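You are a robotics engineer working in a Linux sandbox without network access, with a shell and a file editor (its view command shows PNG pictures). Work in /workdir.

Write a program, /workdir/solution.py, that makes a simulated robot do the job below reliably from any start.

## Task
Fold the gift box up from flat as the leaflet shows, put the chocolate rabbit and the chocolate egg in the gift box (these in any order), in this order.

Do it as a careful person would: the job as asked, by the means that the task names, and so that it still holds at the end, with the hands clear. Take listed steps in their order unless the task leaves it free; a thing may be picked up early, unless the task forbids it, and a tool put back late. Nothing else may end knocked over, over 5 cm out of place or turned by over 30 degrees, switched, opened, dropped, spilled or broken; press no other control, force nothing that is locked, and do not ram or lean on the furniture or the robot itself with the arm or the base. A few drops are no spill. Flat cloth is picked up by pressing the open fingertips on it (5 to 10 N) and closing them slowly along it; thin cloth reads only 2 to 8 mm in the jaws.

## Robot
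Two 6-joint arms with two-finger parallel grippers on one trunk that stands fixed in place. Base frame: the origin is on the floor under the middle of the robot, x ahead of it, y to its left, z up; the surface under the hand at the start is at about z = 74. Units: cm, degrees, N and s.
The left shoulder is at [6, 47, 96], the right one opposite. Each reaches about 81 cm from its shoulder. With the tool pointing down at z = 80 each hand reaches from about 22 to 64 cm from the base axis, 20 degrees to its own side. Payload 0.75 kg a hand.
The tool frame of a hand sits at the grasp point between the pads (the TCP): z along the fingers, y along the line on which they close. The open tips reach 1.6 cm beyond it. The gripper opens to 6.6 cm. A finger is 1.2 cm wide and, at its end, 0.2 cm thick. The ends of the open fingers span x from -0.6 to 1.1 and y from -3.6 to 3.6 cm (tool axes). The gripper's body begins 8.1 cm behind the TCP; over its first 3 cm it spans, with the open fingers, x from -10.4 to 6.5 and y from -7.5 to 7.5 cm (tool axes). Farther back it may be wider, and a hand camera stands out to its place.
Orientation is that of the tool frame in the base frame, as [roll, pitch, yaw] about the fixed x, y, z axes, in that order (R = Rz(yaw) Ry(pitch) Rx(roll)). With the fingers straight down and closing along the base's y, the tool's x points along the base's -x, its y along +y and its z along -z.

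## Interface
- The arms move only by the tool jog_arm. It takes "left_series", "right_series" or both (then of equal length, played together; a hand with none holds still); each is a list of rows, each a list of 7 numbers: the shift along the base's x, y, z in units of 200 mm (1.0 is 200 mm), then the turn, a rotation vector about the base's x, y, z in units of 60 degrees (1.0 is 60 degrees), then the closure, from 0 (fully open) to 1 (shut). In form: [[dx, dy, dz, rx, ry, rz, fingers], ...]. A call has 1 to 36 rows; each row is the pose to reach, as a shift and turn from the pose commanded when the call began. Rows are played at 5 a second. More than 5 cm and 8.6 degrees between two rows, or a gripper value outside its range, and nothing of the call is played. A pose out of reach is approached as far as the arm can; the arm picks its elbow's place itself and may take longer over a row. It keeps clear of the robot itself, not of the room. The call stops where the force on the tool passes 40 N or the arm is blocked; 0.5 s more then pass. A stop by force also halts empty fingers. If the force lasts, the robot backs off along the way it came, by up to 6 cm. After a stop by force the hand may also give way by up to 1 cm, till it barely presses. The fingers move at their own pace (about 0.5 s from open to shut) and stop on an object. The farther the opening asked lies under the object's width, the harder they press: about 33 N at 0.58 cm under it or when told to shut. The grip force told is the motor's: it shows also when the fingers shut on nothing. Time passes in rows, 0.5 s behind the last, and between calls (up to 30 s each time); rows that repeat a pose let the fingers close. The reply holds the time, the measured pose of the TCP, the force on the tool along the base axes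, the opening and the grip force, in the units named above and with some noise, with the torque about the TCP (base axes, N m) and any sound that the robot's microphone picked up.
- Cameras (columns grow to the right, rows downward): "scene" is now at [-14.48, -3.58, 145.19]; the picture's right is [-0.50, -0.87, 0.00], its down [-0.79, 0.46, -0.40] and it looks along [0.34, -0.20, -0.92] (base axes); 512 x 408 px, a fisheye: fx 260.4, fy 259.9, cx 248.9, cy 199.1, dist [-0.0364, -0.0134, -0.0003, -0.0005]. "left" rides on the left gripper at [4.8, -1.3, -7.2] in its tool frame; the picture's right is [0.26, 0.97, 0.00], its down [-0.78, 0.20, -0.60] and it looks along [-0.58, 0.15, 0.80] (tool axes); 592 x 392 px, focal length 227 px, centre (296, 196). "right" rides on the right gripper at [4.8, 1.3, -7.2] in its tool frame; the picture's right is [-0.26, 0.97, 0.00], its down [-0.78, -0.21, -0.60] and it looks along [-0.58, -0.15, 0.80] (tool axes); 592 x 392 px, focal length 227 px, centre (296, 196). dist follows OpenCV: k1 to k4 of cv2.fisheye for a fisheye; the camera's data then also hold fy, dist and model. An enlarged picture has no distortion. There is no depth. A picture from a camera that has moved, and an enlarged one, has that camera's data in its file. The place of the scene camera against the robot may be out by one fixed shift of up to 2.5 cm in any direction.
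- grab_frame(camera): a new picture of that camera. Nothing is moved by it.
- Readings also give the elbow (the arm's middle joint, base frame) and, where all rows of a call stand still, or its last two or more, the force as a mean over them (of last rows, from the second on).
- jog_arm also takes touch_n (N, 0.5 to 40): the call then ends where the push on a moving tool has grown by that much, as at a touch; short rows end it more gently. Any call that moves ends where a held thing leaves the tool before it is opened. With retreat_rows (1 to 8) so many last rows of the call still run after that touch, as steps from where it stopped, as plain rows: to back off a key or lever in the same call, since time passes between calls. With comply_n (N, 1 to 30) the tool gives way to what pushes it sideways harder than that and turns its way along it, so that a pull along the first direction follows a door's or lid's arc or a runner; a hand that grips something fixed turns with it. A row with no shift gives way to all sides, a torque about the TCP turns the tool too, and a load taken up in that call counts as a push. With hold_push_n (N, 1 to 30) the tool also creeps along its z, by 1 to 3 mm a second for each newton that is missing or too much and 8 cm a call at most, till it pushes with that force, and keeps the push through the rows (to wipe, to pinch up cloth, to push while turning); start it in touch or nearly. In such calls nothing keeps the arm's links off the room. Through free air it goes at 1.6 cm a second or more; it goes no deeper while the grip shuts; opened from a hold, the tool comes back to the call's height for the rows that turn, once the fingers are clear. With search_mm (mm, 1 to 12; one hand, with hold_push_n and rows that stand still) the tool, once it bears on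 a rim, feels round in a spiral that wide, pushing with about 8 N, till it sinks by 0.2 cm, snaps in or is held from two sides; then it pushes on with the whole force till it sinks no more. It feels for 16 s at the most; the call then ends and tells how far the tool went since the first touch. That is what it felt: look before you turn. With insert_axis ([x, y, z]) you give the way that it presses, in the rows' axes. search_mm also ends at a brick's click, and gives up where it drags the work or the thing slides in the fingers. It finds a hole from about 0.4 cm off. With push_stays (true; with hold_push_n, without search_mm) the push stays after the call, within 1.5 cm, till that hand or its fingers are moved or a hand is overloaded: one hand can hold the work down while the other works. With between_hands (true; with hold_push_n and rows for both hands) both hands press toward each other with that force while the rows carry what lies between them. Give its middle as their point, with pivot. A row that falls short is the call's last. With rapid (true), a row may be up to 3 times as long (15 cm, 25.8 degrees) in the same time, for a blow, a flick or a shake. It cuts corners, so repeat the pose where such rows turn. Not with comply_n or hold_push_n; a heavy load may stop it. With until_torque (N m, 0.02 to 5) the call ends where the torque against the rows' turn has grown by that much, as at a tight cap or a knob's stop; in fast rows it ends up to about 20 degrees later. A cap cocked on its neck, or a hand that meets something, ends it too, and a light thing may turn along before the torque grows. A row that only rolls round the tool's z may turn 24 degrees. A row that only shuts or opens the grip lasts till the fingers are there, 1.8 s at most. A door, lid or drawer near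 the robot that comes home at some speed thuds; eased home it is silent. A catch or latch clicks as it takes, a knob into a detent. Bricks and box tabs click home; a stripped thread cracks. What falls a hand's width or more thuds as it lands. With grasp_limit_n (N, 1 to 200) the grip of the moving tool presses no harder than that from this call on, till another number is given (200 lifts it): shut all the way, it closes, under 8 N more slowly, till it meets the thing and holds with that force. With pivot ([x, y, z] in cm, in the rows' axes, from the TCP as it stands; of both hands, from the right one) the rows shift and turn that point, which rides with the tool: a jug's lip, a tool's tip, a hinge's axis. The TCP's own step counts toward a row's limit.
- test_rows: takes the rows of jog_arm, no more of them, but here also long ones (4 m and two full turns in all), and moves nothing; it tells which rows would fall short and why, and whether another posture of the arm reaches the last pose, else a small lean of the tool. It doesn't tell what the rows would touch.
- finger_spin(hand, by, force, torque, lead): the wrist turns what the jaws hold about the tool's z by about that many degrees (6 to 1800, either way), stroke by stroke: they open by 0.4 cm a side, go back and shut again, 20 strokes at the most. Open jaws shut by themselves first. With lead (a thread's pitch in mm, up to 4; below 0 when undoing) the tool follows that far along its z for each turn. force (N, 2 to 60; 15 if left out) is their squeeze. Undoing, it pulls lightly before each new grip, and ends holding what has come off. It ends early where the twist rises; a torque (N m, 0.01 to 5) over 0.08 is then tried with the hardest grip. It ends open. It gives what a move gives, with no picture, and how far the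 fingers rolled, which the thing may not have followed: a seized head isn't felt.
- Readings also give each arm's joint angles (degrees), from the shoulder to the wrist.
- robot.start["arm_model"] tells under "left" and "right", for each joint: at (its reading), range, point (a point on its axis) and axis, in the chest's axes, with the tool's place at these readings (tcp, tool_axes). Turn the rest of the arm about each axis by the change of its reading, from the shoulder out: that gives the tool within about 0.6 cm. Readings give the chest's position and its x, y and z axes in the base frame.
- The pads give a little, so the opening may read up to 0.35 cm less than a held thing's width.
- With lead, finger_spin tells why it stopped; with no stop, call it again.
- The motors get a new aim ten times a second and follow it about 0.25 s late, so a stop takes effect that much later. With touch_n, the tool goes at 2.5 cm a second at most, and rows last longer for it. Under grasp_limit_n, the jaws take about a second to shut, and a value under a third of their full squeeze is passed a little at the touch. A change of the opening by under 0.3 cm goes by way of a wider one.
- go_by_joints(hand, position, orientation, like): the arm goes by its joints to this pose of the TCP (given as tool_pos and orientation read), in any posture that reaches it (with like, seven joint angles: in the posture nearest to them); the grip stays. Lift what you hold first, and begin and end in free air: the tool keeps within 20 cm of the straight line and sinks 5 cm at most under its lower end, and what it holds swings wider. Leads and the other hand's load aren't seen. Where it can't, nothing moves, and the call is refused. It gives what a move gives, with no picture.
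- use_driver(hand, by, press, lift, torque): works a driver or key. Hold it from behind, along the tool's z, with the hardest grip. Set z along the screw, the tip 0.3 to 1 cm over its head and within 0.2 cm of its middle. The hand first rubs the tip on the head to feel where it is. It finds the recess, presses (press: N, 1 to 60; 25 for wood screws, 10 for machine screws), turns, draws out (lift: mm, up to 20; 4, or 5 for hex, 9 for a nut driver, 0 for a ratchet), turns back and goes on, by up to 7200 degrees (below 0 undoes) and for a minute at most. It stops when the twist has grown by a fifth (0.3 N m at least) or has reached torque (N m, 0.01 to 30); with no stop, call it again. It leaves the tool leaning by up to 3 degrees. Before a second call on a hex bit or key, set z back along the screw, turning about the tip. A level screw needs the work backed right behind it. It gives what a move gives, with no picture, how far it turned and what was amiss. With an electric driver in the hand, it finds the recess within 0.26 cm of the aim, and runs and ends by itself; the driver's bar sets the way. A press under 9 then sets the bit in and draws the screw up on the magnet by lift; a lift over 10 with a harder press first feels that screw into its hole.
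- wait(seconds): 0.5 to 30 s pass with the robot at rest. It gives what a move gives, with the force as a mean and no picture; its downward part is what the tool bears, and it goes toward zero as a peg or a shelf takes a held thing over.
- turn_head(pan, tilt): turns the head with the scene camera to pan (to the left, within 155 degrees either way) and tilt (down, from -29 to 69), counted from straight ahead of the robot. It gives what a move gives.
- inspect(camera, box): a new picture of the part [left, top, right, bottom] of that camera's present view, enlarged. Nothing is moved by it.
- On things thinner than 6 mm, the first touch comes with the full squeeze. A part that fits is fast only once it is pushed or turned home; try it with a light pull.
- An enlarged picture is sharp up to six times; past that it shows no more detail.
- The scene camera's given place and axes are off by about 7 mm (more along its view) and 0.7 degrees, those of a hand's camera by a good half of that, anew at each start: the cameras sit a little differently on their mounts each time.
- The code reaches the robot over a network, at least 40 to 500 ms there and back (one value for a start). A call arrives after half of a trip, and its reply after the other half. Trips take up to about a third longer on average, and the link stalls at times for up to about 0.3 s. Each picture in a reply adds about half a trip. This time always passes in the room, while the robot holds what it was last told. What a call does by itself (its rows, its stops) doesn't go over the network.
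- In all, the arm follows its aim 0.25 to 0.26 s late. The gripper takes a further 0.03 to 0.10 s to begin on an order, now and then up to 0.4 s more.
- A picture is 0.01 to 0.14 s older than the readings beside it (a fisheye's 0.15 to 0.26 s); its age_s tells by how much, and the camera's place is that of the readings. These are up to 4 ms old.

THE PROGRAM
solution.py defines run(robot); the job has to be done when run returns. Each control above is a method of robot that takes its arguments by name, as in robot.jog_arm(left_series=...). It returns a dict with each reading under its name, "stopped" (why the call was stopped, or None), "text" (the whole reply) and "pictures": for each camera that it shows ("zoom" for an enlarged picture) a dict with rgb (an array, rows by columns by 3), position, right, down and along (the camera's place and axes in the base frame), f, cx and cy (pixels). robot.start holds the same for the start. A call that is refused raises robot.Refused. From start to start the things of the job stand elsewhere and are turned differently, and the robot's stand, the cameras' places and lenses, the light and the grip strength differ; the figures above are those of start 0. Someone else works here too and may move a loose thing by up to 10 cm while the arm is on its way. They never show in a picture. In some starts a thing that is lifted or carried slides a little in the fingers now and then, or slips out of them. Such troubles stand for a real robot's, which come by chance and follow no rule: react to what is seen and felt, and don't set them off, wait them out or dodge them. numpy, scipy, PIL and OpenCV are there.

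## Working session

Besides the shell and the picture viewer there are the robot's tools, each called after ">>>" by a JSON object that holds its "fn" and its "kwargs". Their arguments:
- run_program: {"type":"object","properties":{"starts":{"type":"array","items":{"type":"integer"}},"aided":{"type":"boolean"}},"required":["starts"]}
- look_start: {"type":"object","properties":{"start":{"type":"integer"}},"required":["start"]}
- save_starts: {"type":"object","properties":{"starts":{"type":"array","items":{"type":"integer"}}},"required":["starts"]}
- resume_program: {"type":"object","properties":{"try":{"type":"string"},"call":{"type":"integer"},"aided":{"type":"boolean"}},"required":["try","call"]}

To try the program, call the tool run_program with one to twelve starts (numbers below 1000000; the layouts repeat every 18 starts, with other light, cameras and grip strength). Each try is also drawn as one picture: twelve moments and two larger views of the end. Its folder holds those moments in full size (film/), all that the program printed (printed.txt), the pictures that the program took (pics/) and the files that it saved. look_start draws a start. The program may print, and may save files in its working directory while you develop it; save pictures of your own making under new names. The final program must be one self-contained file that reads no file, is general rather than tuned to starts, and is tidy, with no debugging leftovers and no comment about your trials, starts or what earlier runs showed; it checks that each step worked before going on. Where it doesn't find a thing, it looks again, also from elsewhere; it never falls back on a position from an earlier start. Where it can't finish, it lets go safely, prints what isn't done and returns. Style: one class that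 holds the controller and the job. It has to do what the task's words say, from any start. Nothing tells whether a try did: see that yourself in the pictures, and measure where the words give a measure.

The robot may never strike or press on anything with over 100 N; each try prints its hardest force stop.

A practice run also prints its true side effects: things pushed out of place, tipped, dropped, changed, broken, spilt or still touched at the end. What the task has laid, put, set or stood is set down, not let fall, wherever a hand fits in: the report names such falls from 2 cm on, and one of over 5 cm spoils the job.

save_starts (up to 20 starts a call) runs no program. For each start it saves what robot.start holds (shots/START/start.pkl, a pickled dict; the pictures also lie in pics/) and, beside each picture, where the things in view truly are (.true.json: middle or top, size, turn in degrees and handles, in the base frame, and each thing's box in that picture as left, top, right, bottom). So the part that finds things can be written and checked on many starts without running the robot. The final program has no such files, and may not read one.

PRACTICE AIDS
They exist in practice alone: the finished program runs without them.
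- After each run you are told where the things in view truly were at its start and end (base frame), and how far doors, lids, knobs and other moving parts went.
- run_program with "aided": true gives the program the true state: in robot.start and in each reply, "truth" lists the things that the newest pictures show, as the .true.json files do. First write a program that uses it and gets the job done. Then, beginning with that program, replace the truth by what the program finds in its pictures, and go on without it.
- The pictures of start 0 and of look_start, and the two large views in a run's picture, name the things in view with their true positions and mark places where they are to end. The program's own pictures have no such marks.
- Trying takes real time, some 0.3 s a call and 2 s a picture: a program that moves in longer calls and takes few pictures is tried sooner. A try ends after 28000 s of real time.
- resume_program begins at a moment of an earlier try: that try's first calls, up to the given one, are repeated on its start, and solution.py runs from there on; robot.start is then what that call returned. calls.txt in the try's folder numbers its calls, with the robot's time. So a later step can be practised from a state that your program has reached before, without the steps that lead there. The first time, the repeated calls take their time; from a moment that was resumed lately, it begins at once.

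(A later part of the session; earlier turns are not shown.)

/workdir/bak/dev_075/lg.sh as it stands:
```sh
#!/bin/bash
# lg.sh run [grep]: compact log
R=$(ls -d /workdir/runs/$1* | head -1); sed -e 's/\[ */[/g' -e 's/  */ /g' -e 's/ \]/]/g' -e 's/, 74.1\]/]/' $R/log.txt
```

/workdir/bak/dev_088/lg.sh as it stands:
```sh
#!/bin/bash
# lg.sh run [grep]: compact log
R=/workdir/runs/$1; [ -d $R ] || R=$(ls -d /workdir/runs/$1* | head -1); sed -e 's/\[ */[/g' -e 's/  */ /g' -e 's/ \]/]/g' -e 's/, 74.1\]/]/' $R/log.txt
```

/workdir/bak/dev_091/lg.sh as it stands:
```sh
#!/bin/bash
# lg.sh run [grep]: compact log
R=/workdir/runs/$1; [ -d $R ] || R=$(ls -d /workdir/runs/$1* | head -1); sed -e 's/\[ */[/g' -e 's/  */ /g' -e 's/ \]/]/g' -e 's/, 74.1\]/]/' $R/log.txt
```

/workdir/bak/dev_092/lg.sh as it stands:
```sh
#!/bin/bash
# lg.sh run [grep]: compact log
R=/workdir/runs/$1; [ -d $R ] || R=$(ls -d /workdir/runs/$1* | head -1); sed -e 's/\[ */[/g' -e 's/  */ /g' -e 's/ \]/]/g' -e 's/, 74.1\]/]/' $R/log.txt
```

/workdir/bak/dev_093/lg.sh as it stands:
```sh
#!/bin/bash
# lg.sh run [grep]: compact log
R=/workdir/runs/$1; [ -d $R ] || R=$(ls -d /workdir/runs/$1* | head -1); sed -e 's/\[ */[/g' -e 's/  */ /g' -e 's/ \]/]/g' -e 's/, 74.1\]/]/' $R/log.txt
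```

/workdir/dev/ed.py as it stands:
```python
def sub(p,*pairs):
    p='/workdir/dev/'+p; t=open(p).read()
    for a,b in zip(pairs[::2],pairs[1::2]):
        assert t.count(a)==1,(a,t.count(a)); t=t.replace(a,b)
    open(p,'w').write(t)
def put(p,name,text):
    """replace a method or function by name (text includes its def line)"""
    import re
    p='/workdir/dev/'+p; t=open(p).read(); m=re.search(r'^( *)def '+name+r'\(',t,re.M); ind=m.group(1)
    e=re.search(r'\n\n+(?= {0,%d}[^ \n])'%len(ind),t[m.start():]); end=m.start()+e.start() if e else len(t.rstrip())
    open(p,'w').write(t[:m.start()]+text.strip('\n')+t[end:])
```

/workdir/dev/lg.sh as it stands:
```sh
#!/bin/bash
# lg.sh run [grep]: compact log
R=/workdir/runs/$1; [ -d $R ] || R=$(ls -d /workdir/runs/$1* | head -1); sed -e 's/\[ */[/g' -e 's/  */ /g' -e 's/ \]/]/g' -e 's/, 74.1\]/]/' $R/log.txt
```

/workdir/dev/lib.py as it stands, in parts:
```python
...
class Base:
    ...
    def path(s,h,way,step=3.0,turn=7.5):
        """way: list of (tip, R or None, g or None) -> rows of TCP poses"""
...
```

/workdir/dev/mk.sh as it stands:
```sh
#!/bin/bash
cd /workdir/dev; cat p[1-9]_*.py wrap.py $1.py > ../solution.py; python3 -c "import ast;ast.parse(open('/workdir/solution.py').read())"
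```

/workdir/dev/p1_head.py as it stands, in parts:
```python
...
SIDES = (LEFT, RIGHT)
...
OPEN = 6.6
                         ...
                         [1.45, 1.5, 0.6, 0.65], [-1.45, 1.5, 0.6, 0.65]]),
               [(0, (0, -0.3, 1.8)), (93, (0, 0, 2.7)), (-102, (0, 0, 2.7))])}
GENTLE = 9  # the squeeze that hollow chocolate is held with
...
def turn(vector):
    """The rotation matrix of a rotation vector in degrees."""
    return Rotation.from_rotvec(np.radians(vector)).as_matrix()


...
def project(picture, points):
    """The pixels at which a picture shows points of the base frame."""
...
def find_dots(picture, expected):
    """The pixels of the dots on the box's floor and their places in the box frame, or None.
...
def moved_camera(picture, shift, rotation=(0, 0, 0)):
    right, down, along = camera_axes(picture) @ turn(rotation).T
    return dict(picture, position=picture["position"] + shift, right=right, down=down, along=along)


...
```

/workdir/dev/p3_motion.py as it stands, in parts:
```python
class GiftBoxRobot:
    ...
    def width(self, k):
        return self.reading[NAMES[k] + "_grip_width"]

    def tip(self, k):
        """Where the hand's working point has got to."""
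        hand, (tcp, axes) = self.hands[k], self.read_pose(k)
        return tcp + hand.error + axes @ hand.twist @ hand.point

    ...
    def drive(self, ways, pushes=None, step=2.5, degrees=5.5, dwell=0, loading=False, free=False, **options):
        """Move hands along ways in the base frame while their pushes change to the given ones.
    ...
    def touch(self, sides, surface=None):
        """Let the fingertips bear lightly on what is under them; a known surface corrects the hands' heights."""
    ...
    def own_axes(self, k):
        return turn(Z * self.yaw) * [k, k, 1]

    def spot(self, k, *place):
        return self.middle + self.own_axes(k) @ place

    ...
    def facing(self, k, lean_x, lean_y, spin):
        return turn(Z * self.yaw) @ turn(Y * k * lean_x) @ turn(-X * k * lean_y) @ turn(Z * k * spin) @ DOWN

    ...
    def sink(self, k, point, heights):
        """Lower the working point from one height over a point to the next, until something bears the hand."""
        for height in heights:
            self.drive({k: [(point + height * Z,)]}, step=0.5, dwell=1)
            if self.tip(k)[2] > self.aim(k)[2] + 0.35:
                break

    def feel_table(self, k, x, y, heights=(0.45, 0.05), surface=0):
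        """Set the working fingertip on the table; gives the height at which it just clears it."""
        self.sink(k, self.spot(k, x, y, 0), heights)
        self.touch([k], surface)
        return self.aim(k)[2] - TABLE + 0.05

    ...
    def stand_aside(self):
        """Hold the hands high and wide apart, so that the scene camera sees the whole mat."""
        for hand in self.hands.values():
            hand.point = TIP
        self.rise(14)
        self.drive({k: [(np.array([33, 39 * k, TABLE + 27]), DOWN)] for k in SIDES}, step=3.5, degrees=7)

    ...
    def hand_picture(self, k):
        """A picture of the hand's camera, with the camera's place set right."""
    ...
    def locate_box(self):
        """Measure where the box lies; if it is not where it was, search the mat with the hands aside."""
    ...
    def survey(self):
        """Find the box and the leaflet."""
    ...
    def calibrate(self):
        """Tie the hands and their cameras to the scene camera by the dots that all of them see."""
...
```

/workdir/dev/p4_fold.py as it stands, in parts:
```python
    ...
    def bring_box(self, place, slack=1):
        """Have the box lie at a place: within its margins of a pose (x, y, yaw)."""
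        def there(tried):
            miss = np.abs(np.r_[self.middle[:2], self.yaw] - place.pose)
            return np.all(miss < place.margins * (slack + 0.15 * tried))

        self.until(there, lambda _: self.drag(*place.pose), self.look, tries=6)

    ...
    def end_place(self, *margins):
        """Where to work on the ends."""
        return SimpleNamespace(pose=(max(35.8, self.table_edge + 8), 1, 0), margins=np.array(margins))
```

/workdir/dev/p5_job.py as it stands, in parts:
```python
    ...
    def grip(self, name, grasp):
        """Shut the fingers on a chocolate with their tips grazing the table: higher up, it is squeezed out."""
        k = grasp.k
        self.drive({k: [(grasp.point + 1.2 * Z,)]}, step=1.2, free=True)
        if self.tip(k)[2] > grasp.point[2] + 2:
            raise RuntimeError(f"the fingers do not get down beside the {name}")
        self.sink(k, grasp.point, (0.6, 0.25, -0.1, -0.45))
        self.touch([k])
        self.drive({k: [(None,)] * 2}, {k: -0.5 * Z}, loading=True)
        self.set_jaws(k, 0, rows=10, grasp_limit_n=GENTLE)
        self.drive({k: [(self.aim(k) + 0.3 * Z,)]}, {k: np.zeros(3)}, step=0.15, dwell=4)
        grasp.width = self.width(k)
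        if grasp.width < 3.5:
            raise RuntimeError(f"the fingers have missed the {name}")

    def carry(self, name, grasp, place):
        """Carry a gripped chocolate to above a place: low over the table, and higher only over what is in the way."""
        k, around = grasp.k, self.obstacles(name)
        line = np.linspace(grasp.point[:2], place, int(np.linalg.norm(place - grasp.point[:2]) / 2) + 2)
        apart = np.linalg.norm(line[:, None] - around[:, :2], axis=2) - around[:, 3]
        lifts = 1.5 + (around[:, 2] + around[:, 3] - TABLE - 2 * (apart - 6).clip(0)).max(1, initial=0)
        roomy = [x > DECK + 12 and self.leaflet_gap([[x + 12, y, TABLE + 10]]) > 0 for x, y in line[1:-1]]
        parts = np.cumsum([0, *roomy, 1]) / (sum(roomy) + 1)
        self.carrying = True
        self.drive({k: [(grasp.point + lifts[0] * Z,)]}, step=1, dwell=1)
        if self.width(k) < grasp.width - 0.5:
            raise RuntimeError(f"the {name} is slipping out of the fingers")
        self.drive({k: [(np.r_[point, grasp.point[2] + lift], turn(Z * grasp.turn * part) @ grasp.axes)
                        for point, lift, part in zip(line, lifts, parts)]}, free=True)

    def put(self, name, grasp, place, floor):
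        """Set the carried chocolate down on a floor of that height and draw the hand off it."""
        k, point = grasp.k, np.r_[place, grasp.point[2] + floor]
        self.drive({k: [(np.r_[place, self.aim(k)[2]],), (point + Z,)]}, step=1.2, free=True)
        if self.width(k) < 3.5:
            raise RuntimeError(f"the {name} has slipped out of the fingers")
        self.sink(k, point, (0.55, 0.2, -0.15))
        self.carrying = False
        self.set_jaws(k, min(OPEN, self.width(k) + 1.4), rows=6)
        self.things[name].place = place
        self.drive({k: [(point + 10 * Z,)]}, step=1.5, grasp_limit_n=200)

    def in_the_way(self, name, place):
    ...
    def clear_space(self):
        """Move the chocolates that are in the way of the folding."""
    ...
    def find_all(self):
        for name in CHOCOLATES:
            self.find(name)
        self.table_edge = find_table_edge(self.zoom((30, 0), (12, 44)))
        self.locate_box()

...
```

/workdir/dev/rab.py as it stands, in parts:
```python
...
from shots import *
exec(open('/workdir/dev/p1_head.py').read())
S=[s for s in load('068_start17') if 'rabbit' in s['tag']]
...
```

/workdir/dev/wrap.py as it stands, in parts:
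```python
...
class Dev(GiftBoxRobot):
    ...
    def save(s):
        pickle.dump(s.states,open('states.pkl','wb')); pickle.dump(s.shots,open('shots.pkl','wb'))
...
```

>>> {"fn": "run_program", "kwargs": {"starts": [112,131], "aided": true}}

```text
start 112: the program crashed; ended at 501 s after 261 calls; force stops 1, the hardest at 40 N; side effects: none; picture: runs/102_start112/film.png
truly, at the start (base frame, cm): gift box middle [32.4, -12.6, 74.1], turned -84.0 degrees; chocolate rabbit middle [29.6, 19.2, 77.9], turned 104.0 degrees; gift box inside top [32.8, -12.6, 74.3], turned -84.0 degrees; chocolate egg middle [32.8, -35.3, 75.5], turned -23.0 degrees; gift box left inner wall middle [30.5, 4.4, 74.1], turned to 0.0 degrees (shut 90.0, open 0.0); gift box left wall top middle [30.8, 1.8, 74.1], turned to 0.0 degrees (shut 90.0, open 0.0); gift box left back ear middle [39.5, -0.1, 74.1], turned to 0.0 degrees (shut 90.0, open 0.0); gift box left outer wall middle [31.1, -0.9, 74.1], turned to 0.0 degrees (shut 90.0, open 0.0); leaflet middle [57.3, -1.2, 87.3], turned -92.0 degrees; gift box left front ear middle [22.7, -1.9, 74.1], turned to 0.0 degrees (shut 90.0, open 0.0); gift box back wall middle [40.9, -11.7, 74.1], turned to -0.0 degrees (shut 90.0, open 0.0); gift box right inner wall middle [34.3, -29.7, 74.1], turned to 0.0 degrees (shut 90.0, open 0.0); gift box right wall top middle [34.0, -27.0, 74.1], turned to 0.0 degrees (shut 90.0, open 0.0); gift box front wall middle [23.9, -13.6, 74.1], turned to 0.0 degrees (shut 90.0, open 0.0); gift box right outer wall middle [33.7, -24.3, 74.1], turned to 0.0 degrees (shut 90.0, open 0.0); gift box right back ear middle [42.1, -23.3, 74.1], turned to 0.0 degrees (shut 90.0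, open 0.0)
truly, at the end (base frame, cm): gift box middle [33.8, -9.6, 74.2], turned -81.0 degrees; chocolate rabbit middle [29.6, 19.1, 77.9], turned 104.0 degrees; gift box inside top [34.2, -9.6, 74.3], turned -81.0 degrees; chocolate egg middle [31.7, -33.3, 75.5], turned -27.0 degrees; gift box left inner wall middle [31.0, 7.3, 74.2], turned to -0.0 degrees (shut 90.0, open 0.0); gift box left wall top middle [31.5, 4.7, 74.2], turned to -0.0 degrees (shut 90.0, open 0.0); gift box left outer wall middle [31.9, 2.0, 74.2], turned to 0.0 degrees (shut 90.0, open 0.0); gift box left back ear middle [40.2, 3.2, 74.2], turned to 0.0 degrees (shut 90.0, open 0.0); gift box left front ear middle [23.6, 0.6, 74.2], turned to 0.2 degrees (shut 90.0, open 0.0); gift box back wall middle [42.2, -8.3, 74.2], turned to -0.0 degrees (shut 90.0, open 0.0); gift box front wall middle [25.3, -11.0, 74.2], turned to 0.3 degrees (shut 90.0, open 0.0); gift box right inner wall middle [36.5, -26.6, 74.2], turned to -0.0 degrees (shut 90.0, open 0.0); gift box right wall top middle [36.1, -23.9, 74.2], turned to 0.0 degrees (shut 90.0, open 0.0); leaflet middle [57.3, -1.2, 87.3], turned -92.0 degrees; gift box right front ear middle [27.3, -22.5, 74.2], turned to 0.0 degrees (shut 90.0, open 0.0); gift box right outer wall middle [35.6, -21.2, 74.2], turned to -0.0 degrees (shut 90.0, open 0.0)
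truly, parts that move: gift box left inner wall turns from 90 (shut) to 0 (open) degrees: 0 at the start, 0 to 0 on the way, -0 at the end; gift box left wall top turns from 90 (shut) to 0 (open) degrees: 0 at the start, 0 to 0 on the way, -0 at the end; gift box left back ear turns from 90 (shut) to 0 (open) degrees: 0 at the start, 0 to 0.1 on the way, 0 at the end; gift box left outer wall turns from 90 (shut) to 0 (open) degrees: 0 at the start, 0 to 0.1 on the way, 0 at the end; gift box left front ear turns from 90 (shut) to 0 (open) degrees: 0 at the start, 0 to 0.2 on the way, 0.2 at the end; gift box back wall turns from 90 (shut) to 0 (open) degrees: -0 at the start, -0 to -0 on the way, -0 at the end; gift box right inner wall turns from 90 (shut) to 0 (open) degrees: 0 at the start, -0.3 to 0.1 on the way, -0 at the end; gift box right wall top turns from 90 (shut) to 0 (open) degrees: 0 at the start, -0.1 to 0 on the way, 0 at the end
egg -1 spin-27 narrow-1 0 [4.59, 'z1.2 ex-0.3', 4.59, 4.59] (array([-1. , -0.3, -0.2]), 1)
egg -1 spin-27 narrow-1 0.6 [4.62, 'z1.2 ex-0.2', 4.62, 4.58] (array([-1.6, -0.2, -0.2]), 0)
egg -1 spin-26 narrow-1 -0.6 [4.57, 'z1.0 ex-0.1', 4.57, 4.57] (array([-0.4, -0.2, -0.4]), 0)
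egg -1 spin-27 narrow-1 1.0 [4.52, 'z1.2 ex-0.2', 4.52, 4.52] (array([-1.9, -0.2, -0.2]), 0)
egg -1 spin-26 narrow-1 -1.0 [4.55, 'z1.0 ex-0.1', 4.55, 4.54] (array([-0.2, -0.2, -0.4]), 1)
egg -1 spin150 narrow1 0 [4.59, 'z1.2 ex0.0', 4.59, 4.59] (array([ 0.4,  0.2, -0.2]), 1)
egg -1 spin150 narrow1 0.6 [4.57, 'z1.0 ex0.0', 4.57, 4.57] (array([-0.3,  0.2, -0.5]), 1)
egg -1 spin150 narrow1 -0.6 [4.56, 'z1.2 ex0.2', 4.56, 4.56] (array([ 1. ,  0.2, -0.2]), 0)
egg -1 spin150 narrow1 1.0 [4.56, 'z1.0 ex0.1', 'lost'] None
egg -1 spin149 narrow1 -1.0 [4.48, 'z1.2 ex0.1', 4.48, 4.48] (array([ 1.3,  0.3, -0.2]), 0)
rabbit 1 spin12 narrow1 0 [4.66, 'z1.2 ex-0.1', 4.66, 4.66] (array([-0.3, -0.1, -2.7]), 0)
rabbit 1 spin12 narrow1 0.7 [4.65, 'z1.2 ex0.0', 4.65, 4.65] (array([-1.1, -0.2, -2.7]), 0)
Traceback (most recent call last):
  File "solution.py", line 1587, in run
    s.set_jaws(k,OPEN,rows=5,grasp_limit_n=200); s.carrying=False; s.drive({k:[(p+9*Z,)]},{k:np.zeros(3)})
    ~~~~~~~~~~^^^^^^^^^^^^^^^^^^^^^^^^^^^^^^^^^
  File "solution.py", line 656, in set_jaws
    self.drive({k: [(None, None, opening)] * rows}, **options)
    ~~~~~~~~~~^^^^^^^^^^^^^^^^^^^^^^^^^^^^^^^^^^^^^^^^^^^^^^^^
  File "solution.py", line 1527, in drive
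    try: GiftBoxRobot.drive(s,ways,*a,**o)
         ~~~~~~~~~~~~~~~~~~^^^^^^^^^^^^^^^
  File "solution.py", line 630, in drive
    self.play({k: rows + rows[-1:] * (count - len(rows)) for k, rows in series.items()}, **options)
    ~~~~~~~~~^^^^^^^^^^^^^^^^^^^^^^^^^^^^^^^^^^^^^^^^^^^^^^^^^^^^^^^^^^^^^^^^^^^^^^^^^^^^^^^^^^^^^^
  File "solution.py", line 1525, in play
    GiftBoxRobot.play(s,series,**o)
    ~~~~~~~~~~~~~~~~~^^^^^^^^^^^^^^
  File "solution.py", line 611, in play
    raise RuntimeError(stop or "a hand fell short of its pose")
RuntimeError: stopped in row 1 (left hand): the force on the tool passed its limit at 40 N (the readings are from after the stop); the commanded pose is now the measured one

start 131: the program ran to its end; ended at 579 s after 316 calls; force stops 0; side effects: none; picture: runs/102_start131/film.png
truly, at the start (base frame, cm): gift box middle [41.2, -9.0, 74.1], turned 87.0 degrees; chocolate rabbit middle [46.2, 23.3, 77.9], turned 114.0 degrees; gift box inside top [40.8, -9.0, 74.3], turned 87.0 degrees; chocolate egg middle [31.0, -27.6, 75.5], turned 93.0 degrees; gift box left back ear middle [32.1, -20.2, 74.1], turned to 0.0 degrees (shut 90.0, open 0.0); gift box left wall top middle [40.4, -23.4, 74.1], turned to 0.0 degrees (shut 90.0, open 0.0); gift box left outer wall middle [40.5, -20.7, 74.1], turned to 0.0 degrees (shut 90.0, open 0.0); gift box left inner wall middle [40.2, -26.1, 74.1], turned to 0.0 degrees (shut 90.0, open 0.0); gift box right back ear middle [33.4, 3.2, 74.1], turned to 0.0 degrees (shut 90.0, open 0.0); gift box right wall top middle [41.9, 5.5, 74.1], turned to 0.0 degrees (shut 90.0, open 0.0); gift box right inner wall middle [42.1, 8.2, 74.1], turned to 0.0 degrees (shut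 90.0, open 0.0); gift box right outer wall middle [41.8, 2.8, 74.1], turned to 0.0 degrees (shut 90.0, open 0.0); gift box left front ear middle [48.9, -21.1, 74.1], turned to 0.0 degrees (shut 90.0, open 0.0); gift box back wall middle [32.6, -8.5, 74.1], turned to 0.0 degrees (shut 90.0, open 0.0); gift box right front ear middle [50.2, 2.2, 74.1], turned to 0.0 degrees (shut 90.0, open 0.0); gift box front wall middle [49.7, -9.4, 74.1], turned to 0.0 degrees (shut 90.0, open 0.0)
truly, at the end (base frame, cm): gift box middle [41.4, -9.0, 74.2], turned 87.0 degrees; chocolate rabbit middle [41.0, 25.2, 77.9], turned 126.0 degrees; gift box inside top [41.0, -8.9, 74.3], turned 87.0 degrees; chocolate egg middle [31.2, -28.2, 75.5], turned 88.0 degrees; gift box right inner wall middle [42.2, 8.2, 74.2], turned to -0.0 degrees (shut 90.0, open 0.0); gift box right wall top middle [42.1, 5.5, 74.2], turned to -0.0 degrees (shut 90.0, open 0.0); gift box right outer wall middle [42.0, 2.8, 74.2], turned to 0.0 degrees (shut 90.0, open 0.0); gift box right front ear middle [50.4, 2.3, 74.2], turned to 0.1 degrees (shut 90.0, open 0.0); gift box right back ear middle [33.6, 3.1, 74.2], turned to 0.0 degrees (shut 90.0, open 0.0); gift box left inner wall middle [40.6, -26.1, 74.1], turned to 0.1 degrees (shut 90.0, open 0.0); gift box left wall top middle [40.7, -23.4, 74.2], turned to -0.1 degrees (shut 90.0, open 0.0); gift box left back ear middle [32.4, -20.2, 74.2], turned to 0.0 degrees (shut 90.0, open 0.0); gift box left outer wall middle [40.8, -20.7, 74.2], turned to -0.0 degrees (shut 90.0, open 0.0); gift box left front ear middle [49.2, -21.0, 74.2], turned to 0.0 degrees (shut 90.0, open 0.0); gift box front wall middle [50.0, -9.4, 74.2], turned to -0.0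 degrees (shut 90.0, open 0.0); gift box back wall middle [32.8, -8.5, 74.2], turned to 0.3 degrees (shut 90.0, open 0.0)
truly, parts that move: gift box left back ear turns from 90 (shut) to 0 (open) degrees: 0 at the start, 0 to 0 on the way, 0 at the end; gift box left wall top turns from 90 (shut) to 0 (open) degrees: 0 at the start, -0.2 to 0 on the way, -0.1 at the end; gift box left outer wall turns from 90 (shut) to 0 (open) degrees: 0 at the start, -0.3 to 0 on the way, -0 at the end; gift box left inner wall turns from 90 (shut) to 0 (open) degrees: 0 at the start, 0 to 0.5 on the way, 0.1 at the end; gift box right back ear turns from 90 (shut) to 0 (open) degrees: 0 at the start, 0 to 0 on the way, 0 at the end; gift box right wall top turns from 90 (shut) to 0 (open) degrees: 0 at the start, 0 to 0 on the way, -0 at the end; gift box right inner wall turns from 90 (shut) to 0 (open) degrees: 0 at the start, 0 to 0 on the way, -0 at the end; gift box right outer wall turns from 90 (shut) to 0 (open) degrees: 0 at the start, 0 to 0.1 on the way, 0 at the end
egg -1 spin90 narrow-1 0 [4.38, 'z1.4 ex-0.0', 4.38, 4.38] (array([ 0.8, -0.1, -0. ]), 0)
egg -1 spin90 narrow-1 0.6 [4.61, 'z1.2 ex-0.0', 4.61, 4.61] (array([-0.5, -0.2, -0.2]), 0)
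egg -1 spin-90 narrow1 -0.6 [4.32, 'z1.2 ex0.0', 4.28, 4.28] (array([ 1. ,  0.2, -0.1]), 7)
egg -1 spin85 narrow-1 1.0 [4.6, 'z1.1 ex0.0', 4.6, 4.6] (array([-0.2, -0.2, -0.2]), 1)
egg -1 spin84 narrow-1 -1.0 [4.44, 'z1.1 ex0.1', 4.44, 4.44] (array([ 0.9, -0.2, -0.3]), 1)
egg -1 spin-96 narrow1 0 [4.59, 'z1.2 ex0.1', 4.59, 4.59] (array([-0.7,  0.2, -0.2]), 0)
egg -1 spin-96 narrow1 0.6 [4.53, 'z1.4 ex0.1', 4.53, 4.53] (array([-1.4,  0.2, -0. ]), 0)
egg -1 spin-96 narrow1 -0.6 [4.59, 'z1.1 ex0.1', 4.59, 4.59] (array([-0.1,  0.2, -0.2]), 1)
egg -1 spin-93 narrow1 1.0 [4.4, 'z1.4 ex0.1', 4.4, 4.4] (array([-1.8,  0.1, -0. ]), 0)
egg -1 spin-94 narrow1 -1.0 [4.55, 'z1.1 ex0.1', 4.55, 4.55] (array([ 0.2,  0.1, -0.3]), 1)
rabbit 1 spin21 narrow1 0 [4.8, 'z0.8 ex0.1', 4.8, 4.8] (array([ 0.3,  0.1, -3.1]), 0)
rabbit 1 spin25 narrow1 0.7 [4.79, 'z0.7 ex-0.0', 4.79, 4.79] (array([-0.4,  0.3, -3.2]), 0)
rabbit 1 spin30 narrow1 -0.7 [4.61, 'z0.8 ex-0.0', 4.61, 4.6] (array([ 1.1,  0.2, -3.1]), 0)
rabbit 1 spin35 narrow1 1.2 [4.73, 'z0.7 ex0.0', 4.73, 4.73] (array([-0.9,  0.3, -3.2]), 0)
rabbit 1 spin38 narrow1 -1.2 ['lost'] None
```

```bash
cd /workdir; dev/lg.sh 102_start112 | tail -32 | cut -c1-150; echo; dev/lg.sh 102_start131 | tail -34 | cut -c1-130
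```

```text
#232 l[0.2 31.8 1.2] e[-0.1 0.1 0.4] F22 w6.5
#233 l[0.2 31.8 1.2] e[-0.1 0.1 0.4] F26 w6.5
#234 l[0.1 31.8 1.2] e[-0.1 0.1 0.] F9 w6.6
#235 l[0.2 31.8 1.2] e[-0. 0.1 0.] F4 w4.7
#236 l[0.4 31.6 1.7] e[0.1 -0.1 0.2] F12 w4.7 rabbit=[29.8, 19.0, 78.4]104,1
#237 l[0.3 31.7 2.5] e[0.1 -0. 0.1] F10 w4.7 rabbit=[29.7, 19.1, 79.2]104,0
#238 l[0.4 31.7 2.6] e[0.2 -0. 0.2] F14 w4.7
#239 l[0.3 31.8 1.7] e[-0. 0.1 -0.1] F6 w4.7 rabbit=[29.7, 19.2, 78.4]104,0
#240 l[0.2 31.8 1.3] e[-0.1 0.1 -0.1] F5 w4.7 rabbit=[29.6, 19.1, 78.0]104,0
#241 l[0.2 31.7 1.2] e[-0. 0. 0.1] F13 w4.7
#242 l[0.2 31.5 1.2] e[-0. -0.2 0.1] F10 w6.6
#243 l[0.3 31.5 10.3] e[0. -0.2 0.1] F10 w6.6
 grasp 1 [2.1 -9.8] spin 12 turn 0 score 0.9
#244 l[0.3 31.6 10.8] e[0.1 -0.1 -0.1] F4 w6.6
#245 rabbit r0 [29.3 19.1] y102 m0.12 true [29.6, 19.1] 104.0
#246 l[-0.3 31.5 9.4] e[0.1 -0.1 0.] F8 w6.6
#247 l[-0.5 31.7 2.4] e[-0.1 0.1 -0.] F9 w6.6
#248 l[-0.6 31.7 1.7] e[-0.1 0.2 -0.1] F5 w6.6
#249 l[-0.6 31.8 1.3] e[-0.2 0.2 -0.1] F6 w6.6
#250 l[-0.6 31.7 1.2] e[-0.2 0.1 0.1] F12 w6.5
#251 l[-0.6 31.7 1.2] e[-0.2 0.1 0.4] F23 w6.5
#252 l[-0.6 31.7 1.2] e[-0.1 0.1 0.4] F26 w6.5
#253 l[-0.6 31.7 1.2] e[-0.2 0.1 0.] F8 w6.5
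#254 l[-0.5 31.7 1.2] e[-0. 0.1 0.1] F3 w4.7
#255 l[-0.5 31.7 1.6] e[-0. 0.1 0.1] F11 w4.7 rabbit=[29.7, 19.1, 78.3]104,0
#256 l[-0.5 31.7 2.6] e[-0.1 0.1 0.2] F11 w4.7 rabbit=[29.7, 19.1, 79.3]104,0
#257 l[-0.4 31.6 2.7] e[0. -0. 0.3] F16 w4.7
#258 l[-0.5 31.7 1.7] e[0. 0.1 -0.] F6 w4.7 rabbit=[29.7, 19.1, 78.4]104,0
#259 l[-0.5 31.7 1.3] e[-0.1 0.1 -0.1] F5 w4.7 rabbit=[29.7, 19.1, 78.0]104,0
#260 l[-0.5 31.7 1.2] e[-0.1 0.1 0.1] F12 w4.7
 STOP stopped in row 1 (left hand): the force on the tool passed its limit at 40 N (the readings are from after the stop); the commanded pose is now t
#261 l[-0.5 31.9 1.2] e[0. 0. 0.] F2 w5.5

#284 l[1.3 33.7 11.1] e[-0. -0.1 0.2] F9 w6.6
#285 rabbit r0 [43.5 25.5] y125 m0.11 true [43.6, 25.0] 126.0
#286 l[-0.7 33.4 9.5] e[0. -0.1 0.2] F20 w6.6
#287 l[-0.8 33.4 2.3] e[-0.1 -0.1 -0.1] F8 w6.6
#288 l[-0.8 33.4 1.7] e[-0.1 -0.1 -0.1] F7 w6.6
#289 l[-0.8 33.5 1.4] e[-0.1 -0. -0.1] F6 w6.6
#290 l[-0.8 33.4 1.] e[-0.1 -0.1 -0.1] F7 w6.6
#291 l[-0.9 33.5 0.7] e[-0.2 -0. -0.] F9 w6.6
#292 l[-0.9 33.5 0.7] e[-0.2 -0. -0.] F13 w6.6
#293 l[-0.9 33.5 0.7] e[-0.2 -0. 0.] F10 w6.6
#294 l[-0.7 33.5 0.7] e[-0. -0. 0.] F3 w4.7 rabbit=[43.1, 25.6, 77.9]130,0
#295 l[-0.8 33.6 1.] e[-0.1 0.1 0.] F10 w4.7 rabbit=[43.1, 25.7, 78.2]130,0
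#296 l[-0.7 33.5 2.5] e[-0. 0. 0.1] F10 w4.7 rabbit=[43.1, 25.6, 79.7]130,0
#297 l[-0.6 33.5 2.6] e[0. 0. 0.2] F15 w4.7
#298 l[-0.8 33.5 1.6] e[-0.1 0. -0.1] F6 w4.7 rabbit=[43.1, 25.6, 78.8]130,0
#299 l[-0.8 33.5 1.3] e[-0.1 0. -0.1] F6 w4.7 rabbit=[43.1, 25.6, 78.4]130,0
#300 l[-0.8 33.6 0.9] e[-0.1 0.1 -0.2] F5 w4.7 rabbit=[43.0, 25.6, 78.1]130,0
#301 l[-0.8 33.5 0.8] e[-0.1 0. -0.2] F7 w6.6
#302 l[-0.7 33.4 10.3] e[0. -0.1 0.1] F10 w6.6
 grasp 1 [0. -0.] spin -145 turn 0 score 1.1
#303 l[0.3 34.3 10.7] e[0. 0. -0.1] F8 w6.6
#304 rabbit r0 [42.9 26.1] y128 m0.11 true [43.0, 25.6] 130.0
#305 l[0.5 35.6 9.2] e[-0. 0. -0.2] F6 w6.6
#306 l[0.5 35.7 2.5] e[0. 0.1 0.1] F8 w6.6
#307 l[0.4 35.7 1.7] e[-0.1 0.2 -0.1] F7 w6.6
#308 l[0.4 35.7 1.4] e[-0.1 0.2 -0.] F6 w6.6
#309 l[0.4 35.7 1.2] e[-0.1 0.2 0.1] F8 w6.6
#310 l[0.3 35.8 0.7] e[-0.2 0.2 -0.] F7 w6.6
#311 l[0.4 35.8 0.7] e[-0.1 0.2 -0.] F15 w6.6
#312 l[0.4 35.8 0.7] e[-0.1 0.2 -0.] F4 w6.6
#313 l[0.4 35.6 0.7] e[-0.1 0. -0.] F1 w1.1 rabbit=[41.7, 24.8, 78.0]134,4
#314 l[0.6 35.5 1.2] e[0.1 -0.1 0.1] F12 w1.1 rabbit=[41.7, 24.8, 78.4]131,5
#315 l[0.5 35.5 1.2] e[0. 0. 0.2] F9 w6.5 rabbit=[41.0, 25.2, 77.9]126,0
#316 l[0.6 35.5 10.5] e[0.1 -0.1 0.3] F10 w6.5
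```

```bash
cd /workdir; python3 - <<'E'
import sys; sys.path.insert(0,'dev')
from ed import *
sub('p1_head.py','[(0, (0, -0.3, 1.8)), (93','[(0, (0, 0.1, 1.8)), (93')
sub('p5_job.py','''        self.sink(k, grasp.point, (0.6, 0.25, -0.1, -0.45))
        self.touch([k])
        self.drive({k: [(None,)] * 2}, {k: -0.5 * Z}, loading=True)
''','''        self.graze(k, grasp.point)
''','''        self.sink(k, point, (0.55, 0.2, -0.15))
''','''        self.graze(k, point)
''','''        self.drive({k: [(point + 10 * Z,)]}, step=1.5, grasp_limit_n=200)
''','''        self.drive({k: [(point + 10 * Z,)]}, {k: [np.zeros(3)]}, step=1.5, grasp_limit_n=200)
''','''step=1, dwell=1)
        if self.width(k) < grasp.width - 0.5:
''','''step=1, dwell=5)
        if self.width(k) < grasp.width - 0.25:
            self.graze(k, grasp.point)
''')
sub('p3_motion.py','''    def feel_table(''','''    def graze(self, k, point):
        """Lower the working point to about a point, until the fingertips barely bear on what is under them."""
        self.sink(k, point, (0.6, 0.25, -0.1, -0.45))
        self.touch([k])
        self.drive({k: [(None,)] * 2}, {k: -0.5 * Z}, loading=True)

    def feel_table(''')
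E
cat > dev/e25.py <<'E'

def run(robot):
    s=Dev(robot)
    try:
        s.survey(); s.calibrate(); s.find_all(); s.clear_space(); s.bring_box(s.end_place(1.2,1.7,4)); s.stand_aside(); s.locate_box()
        for k in SIDES:
            s.worker=k
            for x,y,z,lean,spin in ((0,6,10,22,0),(0,6,10,22,90),(0,9,9,0,0),(0,12,9,15,90),(0,13,9,38,0),(0,9,6,0,0)):
                view=(s.spot(k,x,y,z),s.facing(k,0,lean,spin))
                s.drive({k:[(view[0]+2*Z,view[1],OPEN),view]},step=3.5,degrees=7,free=True)
                p=s.hand_picture(k); f=find_dots(p,s.middle)
                if f is None: print(k,y,lean,spin,'none'); continue
                px,dots=f[0],s.middle+f[1]@turn(Z*s.yaw).T
                fit=least_squares(lambda v:(project(moved_camera(p,v[:3],v[3:]),dots)-px).ravel(),np.zeros(6),loss='soft_l1',f_scale=.5)
                arm=s.tip(k)-p['position']
                print(k,y,z,lean,spin,len(px),np.round((fit.x[:3]+turn(fit.x[3:])@arm-arm)@s.own_axes(k),2).tolist(),fit.x[3:])
            s.stand_aside()
    finally: s.save()
E
dev/mk.sh e25
```

```text
(no output)
```

>>> {"fn": "run_program", "kwargs": {"starts": [135,130], "aided": true}}

```text
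start 135: the program ran to its end; ended at 181 s after 104 calls; force stops 0; side effects: none; picture: runs/103_start135/film.png
truly, at the start (base frame, cm): gift box middle [39.5, -16.0, 74.1], turned 85.0 degrees; chocolate rabbit middle [39.0, 18.4, 77.9], turned 144.0 degrees; gift box inside top [39.1, -15.9, 74.3], turned 85.0 degrees; chocolate egg middle [59.6, -42.6, 75.5], turned -170.0 degrees; gift box left inner wall middle [38.0, -33.1, 74.1], turned to 0.0 degrees (shut 90.0, open 0.0); gift box left wall top middle [38.2, -30.4, 74.1], turned to 0.0 degrees (shut 90.0, open 0.0); gift box left front ear middle [46.9, -28.3, 74.1], turned to 0.0 degrees (shut 90.0, open 0.0); gift box left outer wall middle [38.5, -27.7, 74.1], turned to 0.0 degrees (shut 90.0, open 0.0); gift box right back ear middle [32.1, -3.6, 74.1], turned to 0.0 degrees (shut 90.0, open 0.0); gift box left back ear middle [30.1, -26.9, 74.1], turned to 0.0 degrees (shut 90.0, open 0.0); gift box right wall top middle [40.7, -1.5, 74.1], turned to 0.0 degrees (shut 90.0, open 0.0); gift box right inner wall middle [41.0, 1.1, 74.1], turned to 0.0 degrees (shut 90.0, open 0.0); gift box right outer wall middle [40.5, -4.3, 74.1], turned to 0.0 degrees (shut 90.0, open 0.0); gift box back wall middle [30.9, -15.2, 74.1], turned to 0.0 degrees (shut 90.0, open 0.0); gift box right front ear middle [48.9, -5.1, 74.1], turned to 0.0 degrees (shut 90.0, open 0.0); gift box front wall middle [48.0, -16.7, 74.1], turned to 0.0 degrees (shut 90.0, open 0.0)
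truly, at the end (base frame, cm): gift box middle [35.9, 0.7, 74.2], turned 90.0 degrees; chocolate rabbit middle [37.1, 41.1, 77.9], turned 142.0 degrees; gift box inside top [35.5, 0.7, 74.3], turned 90.0 degrees; chocolate egg middle [59.6, -42.6, 75.5], turned -170.0 degrees; gift box right inner wall middle [35.9, 17.8, 74.2], turned to 0.0 degrees (shut 90.0, open 0.0); gift box left inner wall middle [36.0, -16.5, 74.2], turned to -0.0 degrees (shut 90.0, open 0.0); gift box right wall top middle [35.9, 15.2, 74.2], turned to 0.8 degrees (shut 90.0, open 0.0); gift box left wall top middle [36.0, -13.8, 74.2], turned to 1.0 degrees (shut 90.0, open 0.0); gift box right outer wall middle [35.9, 12.4, 74.1], turned to -0.0 degrees (shut 90.0, open 0.0); gift box right back ear middle [27.5, 12.3, 74.2], turned to 0.0 degrees (shut 90.0, open 0.0); gift box left outer wall middle [36.0, -11.1, 74.1], turned to -0.0 degrees (shut 90.0, open 0.0); gift box right front ear middle [44.3, 12.4, 74.2], turned to 0.0 degrees (shut 90.0, open 0.0); gift box left back ear middle [27.5, -11.0, 74.2], turned to 0.1 degrees (shut 90.0, open 0.0); gift box left front ear middle [44.4, -11.0, 74.2], turned to 0.1 degrees (shut 90.0, open 0.0)
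truly, parts that move: gift box left inner wall turns from 90 (shut) to 0 (open) degrees: 0 at the start, 0 to 0 on the way, -0 at the end; gift box left wall top turns from 90 (shut) to 0 (open) degrees: 0 at the start, 0 to 1 on the way, 1 at the end; gift box left front ear turns from 90 (shut) to 0 (open) degrees: 0 at the start, 0 to 0.1 on the way, 0.1 at the end; gift box left outer wall turns from 90 (shut) to 0 (open) degrees: 0 at the start, -0.1 to 0 on the way, -0 at the end; gift box right back ear turns from 90 (shut) to 0 (open) degrees: 0 at the start, 0 to 0 on the way, 0 at the end; gift box left back ear turns from 90 (shut) to 0 (open) degrees: 0 at the start, 0 to 0.1 on the way, 0.1 at the end; gift box right wall top turns from 90 (shut) to 0 (open) degrees: 0 at the start, 0 to 0.8 on the way, 0.8 at the end; gift box right inner wall turns from 90 (shut) to 0 (open) degrees: 0 at the start, 0 to 0 on the way, 0 at the end
1 6 10 22 0 23 [-0.24, -0.05, 0.01] [-0.6  0.2  0.3]
1 6 10 22 90 18 [-0.09, -0.08, -0.02] [-0.5  1.2  0. ]
1 9 9 0 0 18 [-0.56, -0.06, -0.18] [-0.7  1.8 -0.3]
1 12 15 90 none
1 13 9 38 0 21 [0.15, 0.13, 0.25] [-0.6 -0.7  1.3]
1 9 6 0 0 14 [-0.55, -0.02, -0.18] [-0.6  1.3 -0.1]
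-1 6 10 22 0 22 [0.27, -0.6, 0.43] [ 0.6 -3.4 -1.4]
-1 6 10 22 90 20 [0.33, -0.58, 0.44] [ 1.3 -4.7 -1.8]
-1 9 9 0 0 17 [0.09, -0.95, 0.44] [ 1.6 -4.7 -1.5]
-1 12 9 15 90 7 [0.31, -0.86, 0.73] [-0.7 -6.  -1.7]
-1 13 9 38 0 17 [0.44, 0.45, -0.17] [-2.6 -1.2 -0.9]
-1 9 6 0 0 15 [0.05, -0.99, 0.39] [ 1.8 -4.6 -1.2]

start 130: the program crashed; ended at 0 s after 0 calls; force stops 0; side effects: none; picture: runs/103_start130/film.png
truly, at the start (base frame, cm): gift box middle [32.4, -12.6, 74.1], turned -84.0 degrees; chocolate rabbit middle [29.6, 19.2, 77.9], turned 104.0 degrees; gift box inside top [32.8, -12.6, 74.3], turned -84.0 degrees; chocolate egg middle [32.9, -35.3, 75.5], turned -23.0 degrees; gift box left back ear middle [39.5, -0.1, 74.1], turned to 0.0 degrees (shut 90.0, open 0.0); gift box left wall top middle [30.8, 1.8, 74.1], turned to 0.0 degrees (shut 90.0, open 0.0); gift box left outer wall middle [31.1, -0.9, 74.1], turned to 0.0 degrees (shut 90.0, open 0.0); gift box left inner wall middle [30.5, 4.5, 74.1], turned to 0.0 degrees (shut 90.0, open 0.0); leaflet middle [57.3, -1.2, 87.3], turned -92.0 degrees; gift box left front ear middle [22.7, -1.9, 74.1], turned to 0.0 degrees (shut 90.0, open 0.0); gift box back wall middle [40.9, -11.7, 74.1], turned to -0.0 degrees (shut 90.0, open 0.0); gift box front wall middle [23.9, -13.6, 74.1], turned to 0.0 degrees (shut 90.0, open 0.0); gift box right inner wall middle [34.3, -29.7, 74.1], turned to 0.0 degrees (shut 90.0, open 0.0); gift box right wall top middle [34.0, -27.0, 74.1], turned to 0.0 degrees (shut 90.0, open 0.0); gift box right back ear middle [42.1, -23.3, 74.1], turned to 0.0 degrees (shut 90.0, open 0.0); gift box right outer wall middle [33.7, -24.3, 74.1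], turned to 0.0 degrees (shut 90.0, open 0.0)
truly, at the end (base frame, cm): gift box middle [32.4, -12.6, 74.1], turned -84.0 degrees; chocolate rabbit middle [29.6, 19.2, 77.9], turned 104.0 degrees; gift box inside top [32.8, -12.6, 74.3], turned -84.0 degrees; chocolate egg middle [32.9, -35.3, 75.5], turned -23.0 degrees; gift box left back ear middle [39.5, -0.1, 74.1], turned to 0.0 degrees (shut 90.0, open 0.0); gift box left wall top middle [30.8, 1.8, 74.1], turned to 0.0 degrees (shut 90.0, open 0.0); gift box left outer wall middle [31.1, -0.9, 74.1], turned to 0.0 degrees (shut 90.0, open 0.0); gift box left inner wall middle [30.5, 4.5, 74.1], turned to 0.0 degrees (shut 90.0, open 0.0); leaflet middle [57.3, -1.2, 87.3], turned -92.0 degrees; gift box left front ear middle [22.7, -1.9, 74.1], turned to 0.0 degrees (shut 90.0, open 0.0); gift box back wall middle [40.9, -11.7, 74.1], turned to -0.0 degrees (shut 90.0, open 0.0); gift box front wall middle [23.9, -13.6, 74.1], turned to 0.0 degrees (shut 90.0, open 0.0); gift box right inner wall middle [34.3, -29.7, 74.1], turned to 0.0 degrees (shut 90.0, open 0.0); gift box right wall top middle [34.0, -27.0, 74.1], turned to 0.0 degrees (shut 90.0, open 0.0); gift box right back ear middle [42.1, -23.3, 74.1], turned to 0.0 degrees (shut 90.0, open 0.0); gift box right outer wall middle [33.7, -24.3, 74.1], turned to 0.0 degrees (shut 90.0, open 0.0)
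truly, parts that move: gift box left back ear turns from 90 (shut) to 0 (open) degrees: 0 at the start, 0 to 0 on the way, 0 at the end; gift box left wall top turns from 90 (shut) to 0 (open) degrees: 0 at the start, 0 to 0 on the way, 0 at the end; gift box left outer wall turns from 90 (shut) to 0 (open) degrees: 0 at the start, 0 to 0 on the way, 0 at the end; gift box left inner wall turns from 90 (shut) to 0 (open) degrees: 0 at the start, 0 to 0 on the way, 0 at the end; gift box left front ear turns from 90 (shut) to 0 (open) degrees: 0 at the start, 0 to 0 on the way, 0 at the end; gift box back wall turns from 90 (shut) to 0 (open) degrees: -0 at the start, -0 to -0 on the way, -0 at the end; gift box front wall turns from 90 (shut) to 0 (open) degrees: 0 at the start, 0 to 0 on the way, 0 at the end; gift box right inner wall turns from 90 (shut) to 0 (open) degrees: 0 at the start, 0 to 0 on the way, 0 at the end
Traceback (most recent call last):
  File "solution.py", line 1570, in run
    s.survey(); s.calibrate(); s.find_all(); s.clear_space(); s.bring_box(s.end_place(1.2,1.7,4)); s.stand_aside(); s.locate_box()
    ~~~~~~~~^^
  File "solution.py", line 1554, in g
    try: return f(s,*a,**k)
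                ~^^^^^^^^^^
  File "solution.py", line 849, in survey
    self.rise(29)
    ~~~~~~~~~^^^^
  File "solution.py", line 735, in rise
    self.drive(ways)
    ~~~~~~~~~~^^^^^^
  File "solution.py", line 1532, in drive
    try: GiftBoxRobot.drive(s,ways,*a,**o)
         ~~~~~~~~~~~~~~~~~~^^^^^^^^^^^^^^^
  File "solution.py", line 628, in drive
    series[k] = self.commands(k, steps, [*new, *[new[-1]] * len(steps)], loading)
                ~~~~~~~~~~~~~^^^^^^^^^^^^^^^^^^^^^^^^^^^^^^^^^^^^^^^^^^^^^^^^^^^^
  File "solution.py", line 564, in commands
    raise RuntimeError(f"the {hand.name} hand does not reach that far")
RuntimeError: the left hand does not reach that far
```

```bash
cd /workdir; ls; ls dev; wc -l dev/p*.py dev/wrap.py; cat dev/mk.sh; cat dev/e14.py
```

```text
bak
dev
m.png
m0.png
m1.png
pics
runs
shots
solution.py
start0
brief.py
c1.py
e1.py
e10.py
e11.py
e12.py
e13.py
e14.py
e15.py
e16.py
e17.py
e18.py
e19.py
e2.py
e20.py
e21.py
e22.py
e23.py
e24.py
e25.py
e3.py
e4.py
e5.py
e6.py
e7.py
e8.py
e9.py
ed.py
id.py
id2.py
lc.sh
lg.sh
lib.py
mk.sh
mont.py
p1_head.py
p2_see.py
p3_motion.py
p4_073.bak
p4_fold.py
p5_job.py
rab.py
shots.py
show.sh
sk.py
sk_064.py
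tc.py
tc2.py
tf.py
top.py
vis.py
wrap.py
  297 dev/p1_head.py
  152 dev/p2_see.py
  459 dev/p3_motion.py
  261 dev/p4_fold.py
  302 dev/p5_job.py
   94 dev/wrap.py
 1565 total
#!/bin/bash
cd /workdir/dev; cat p[1-9]_*.py wrap.py $1.py > ../solution.py; python3 -c "import ast;ast.parse(open('/workdir/solution.py').read())"
def run(robot):
    s=Dev(robot)
    try: s.job()
    finally: s.save()
```

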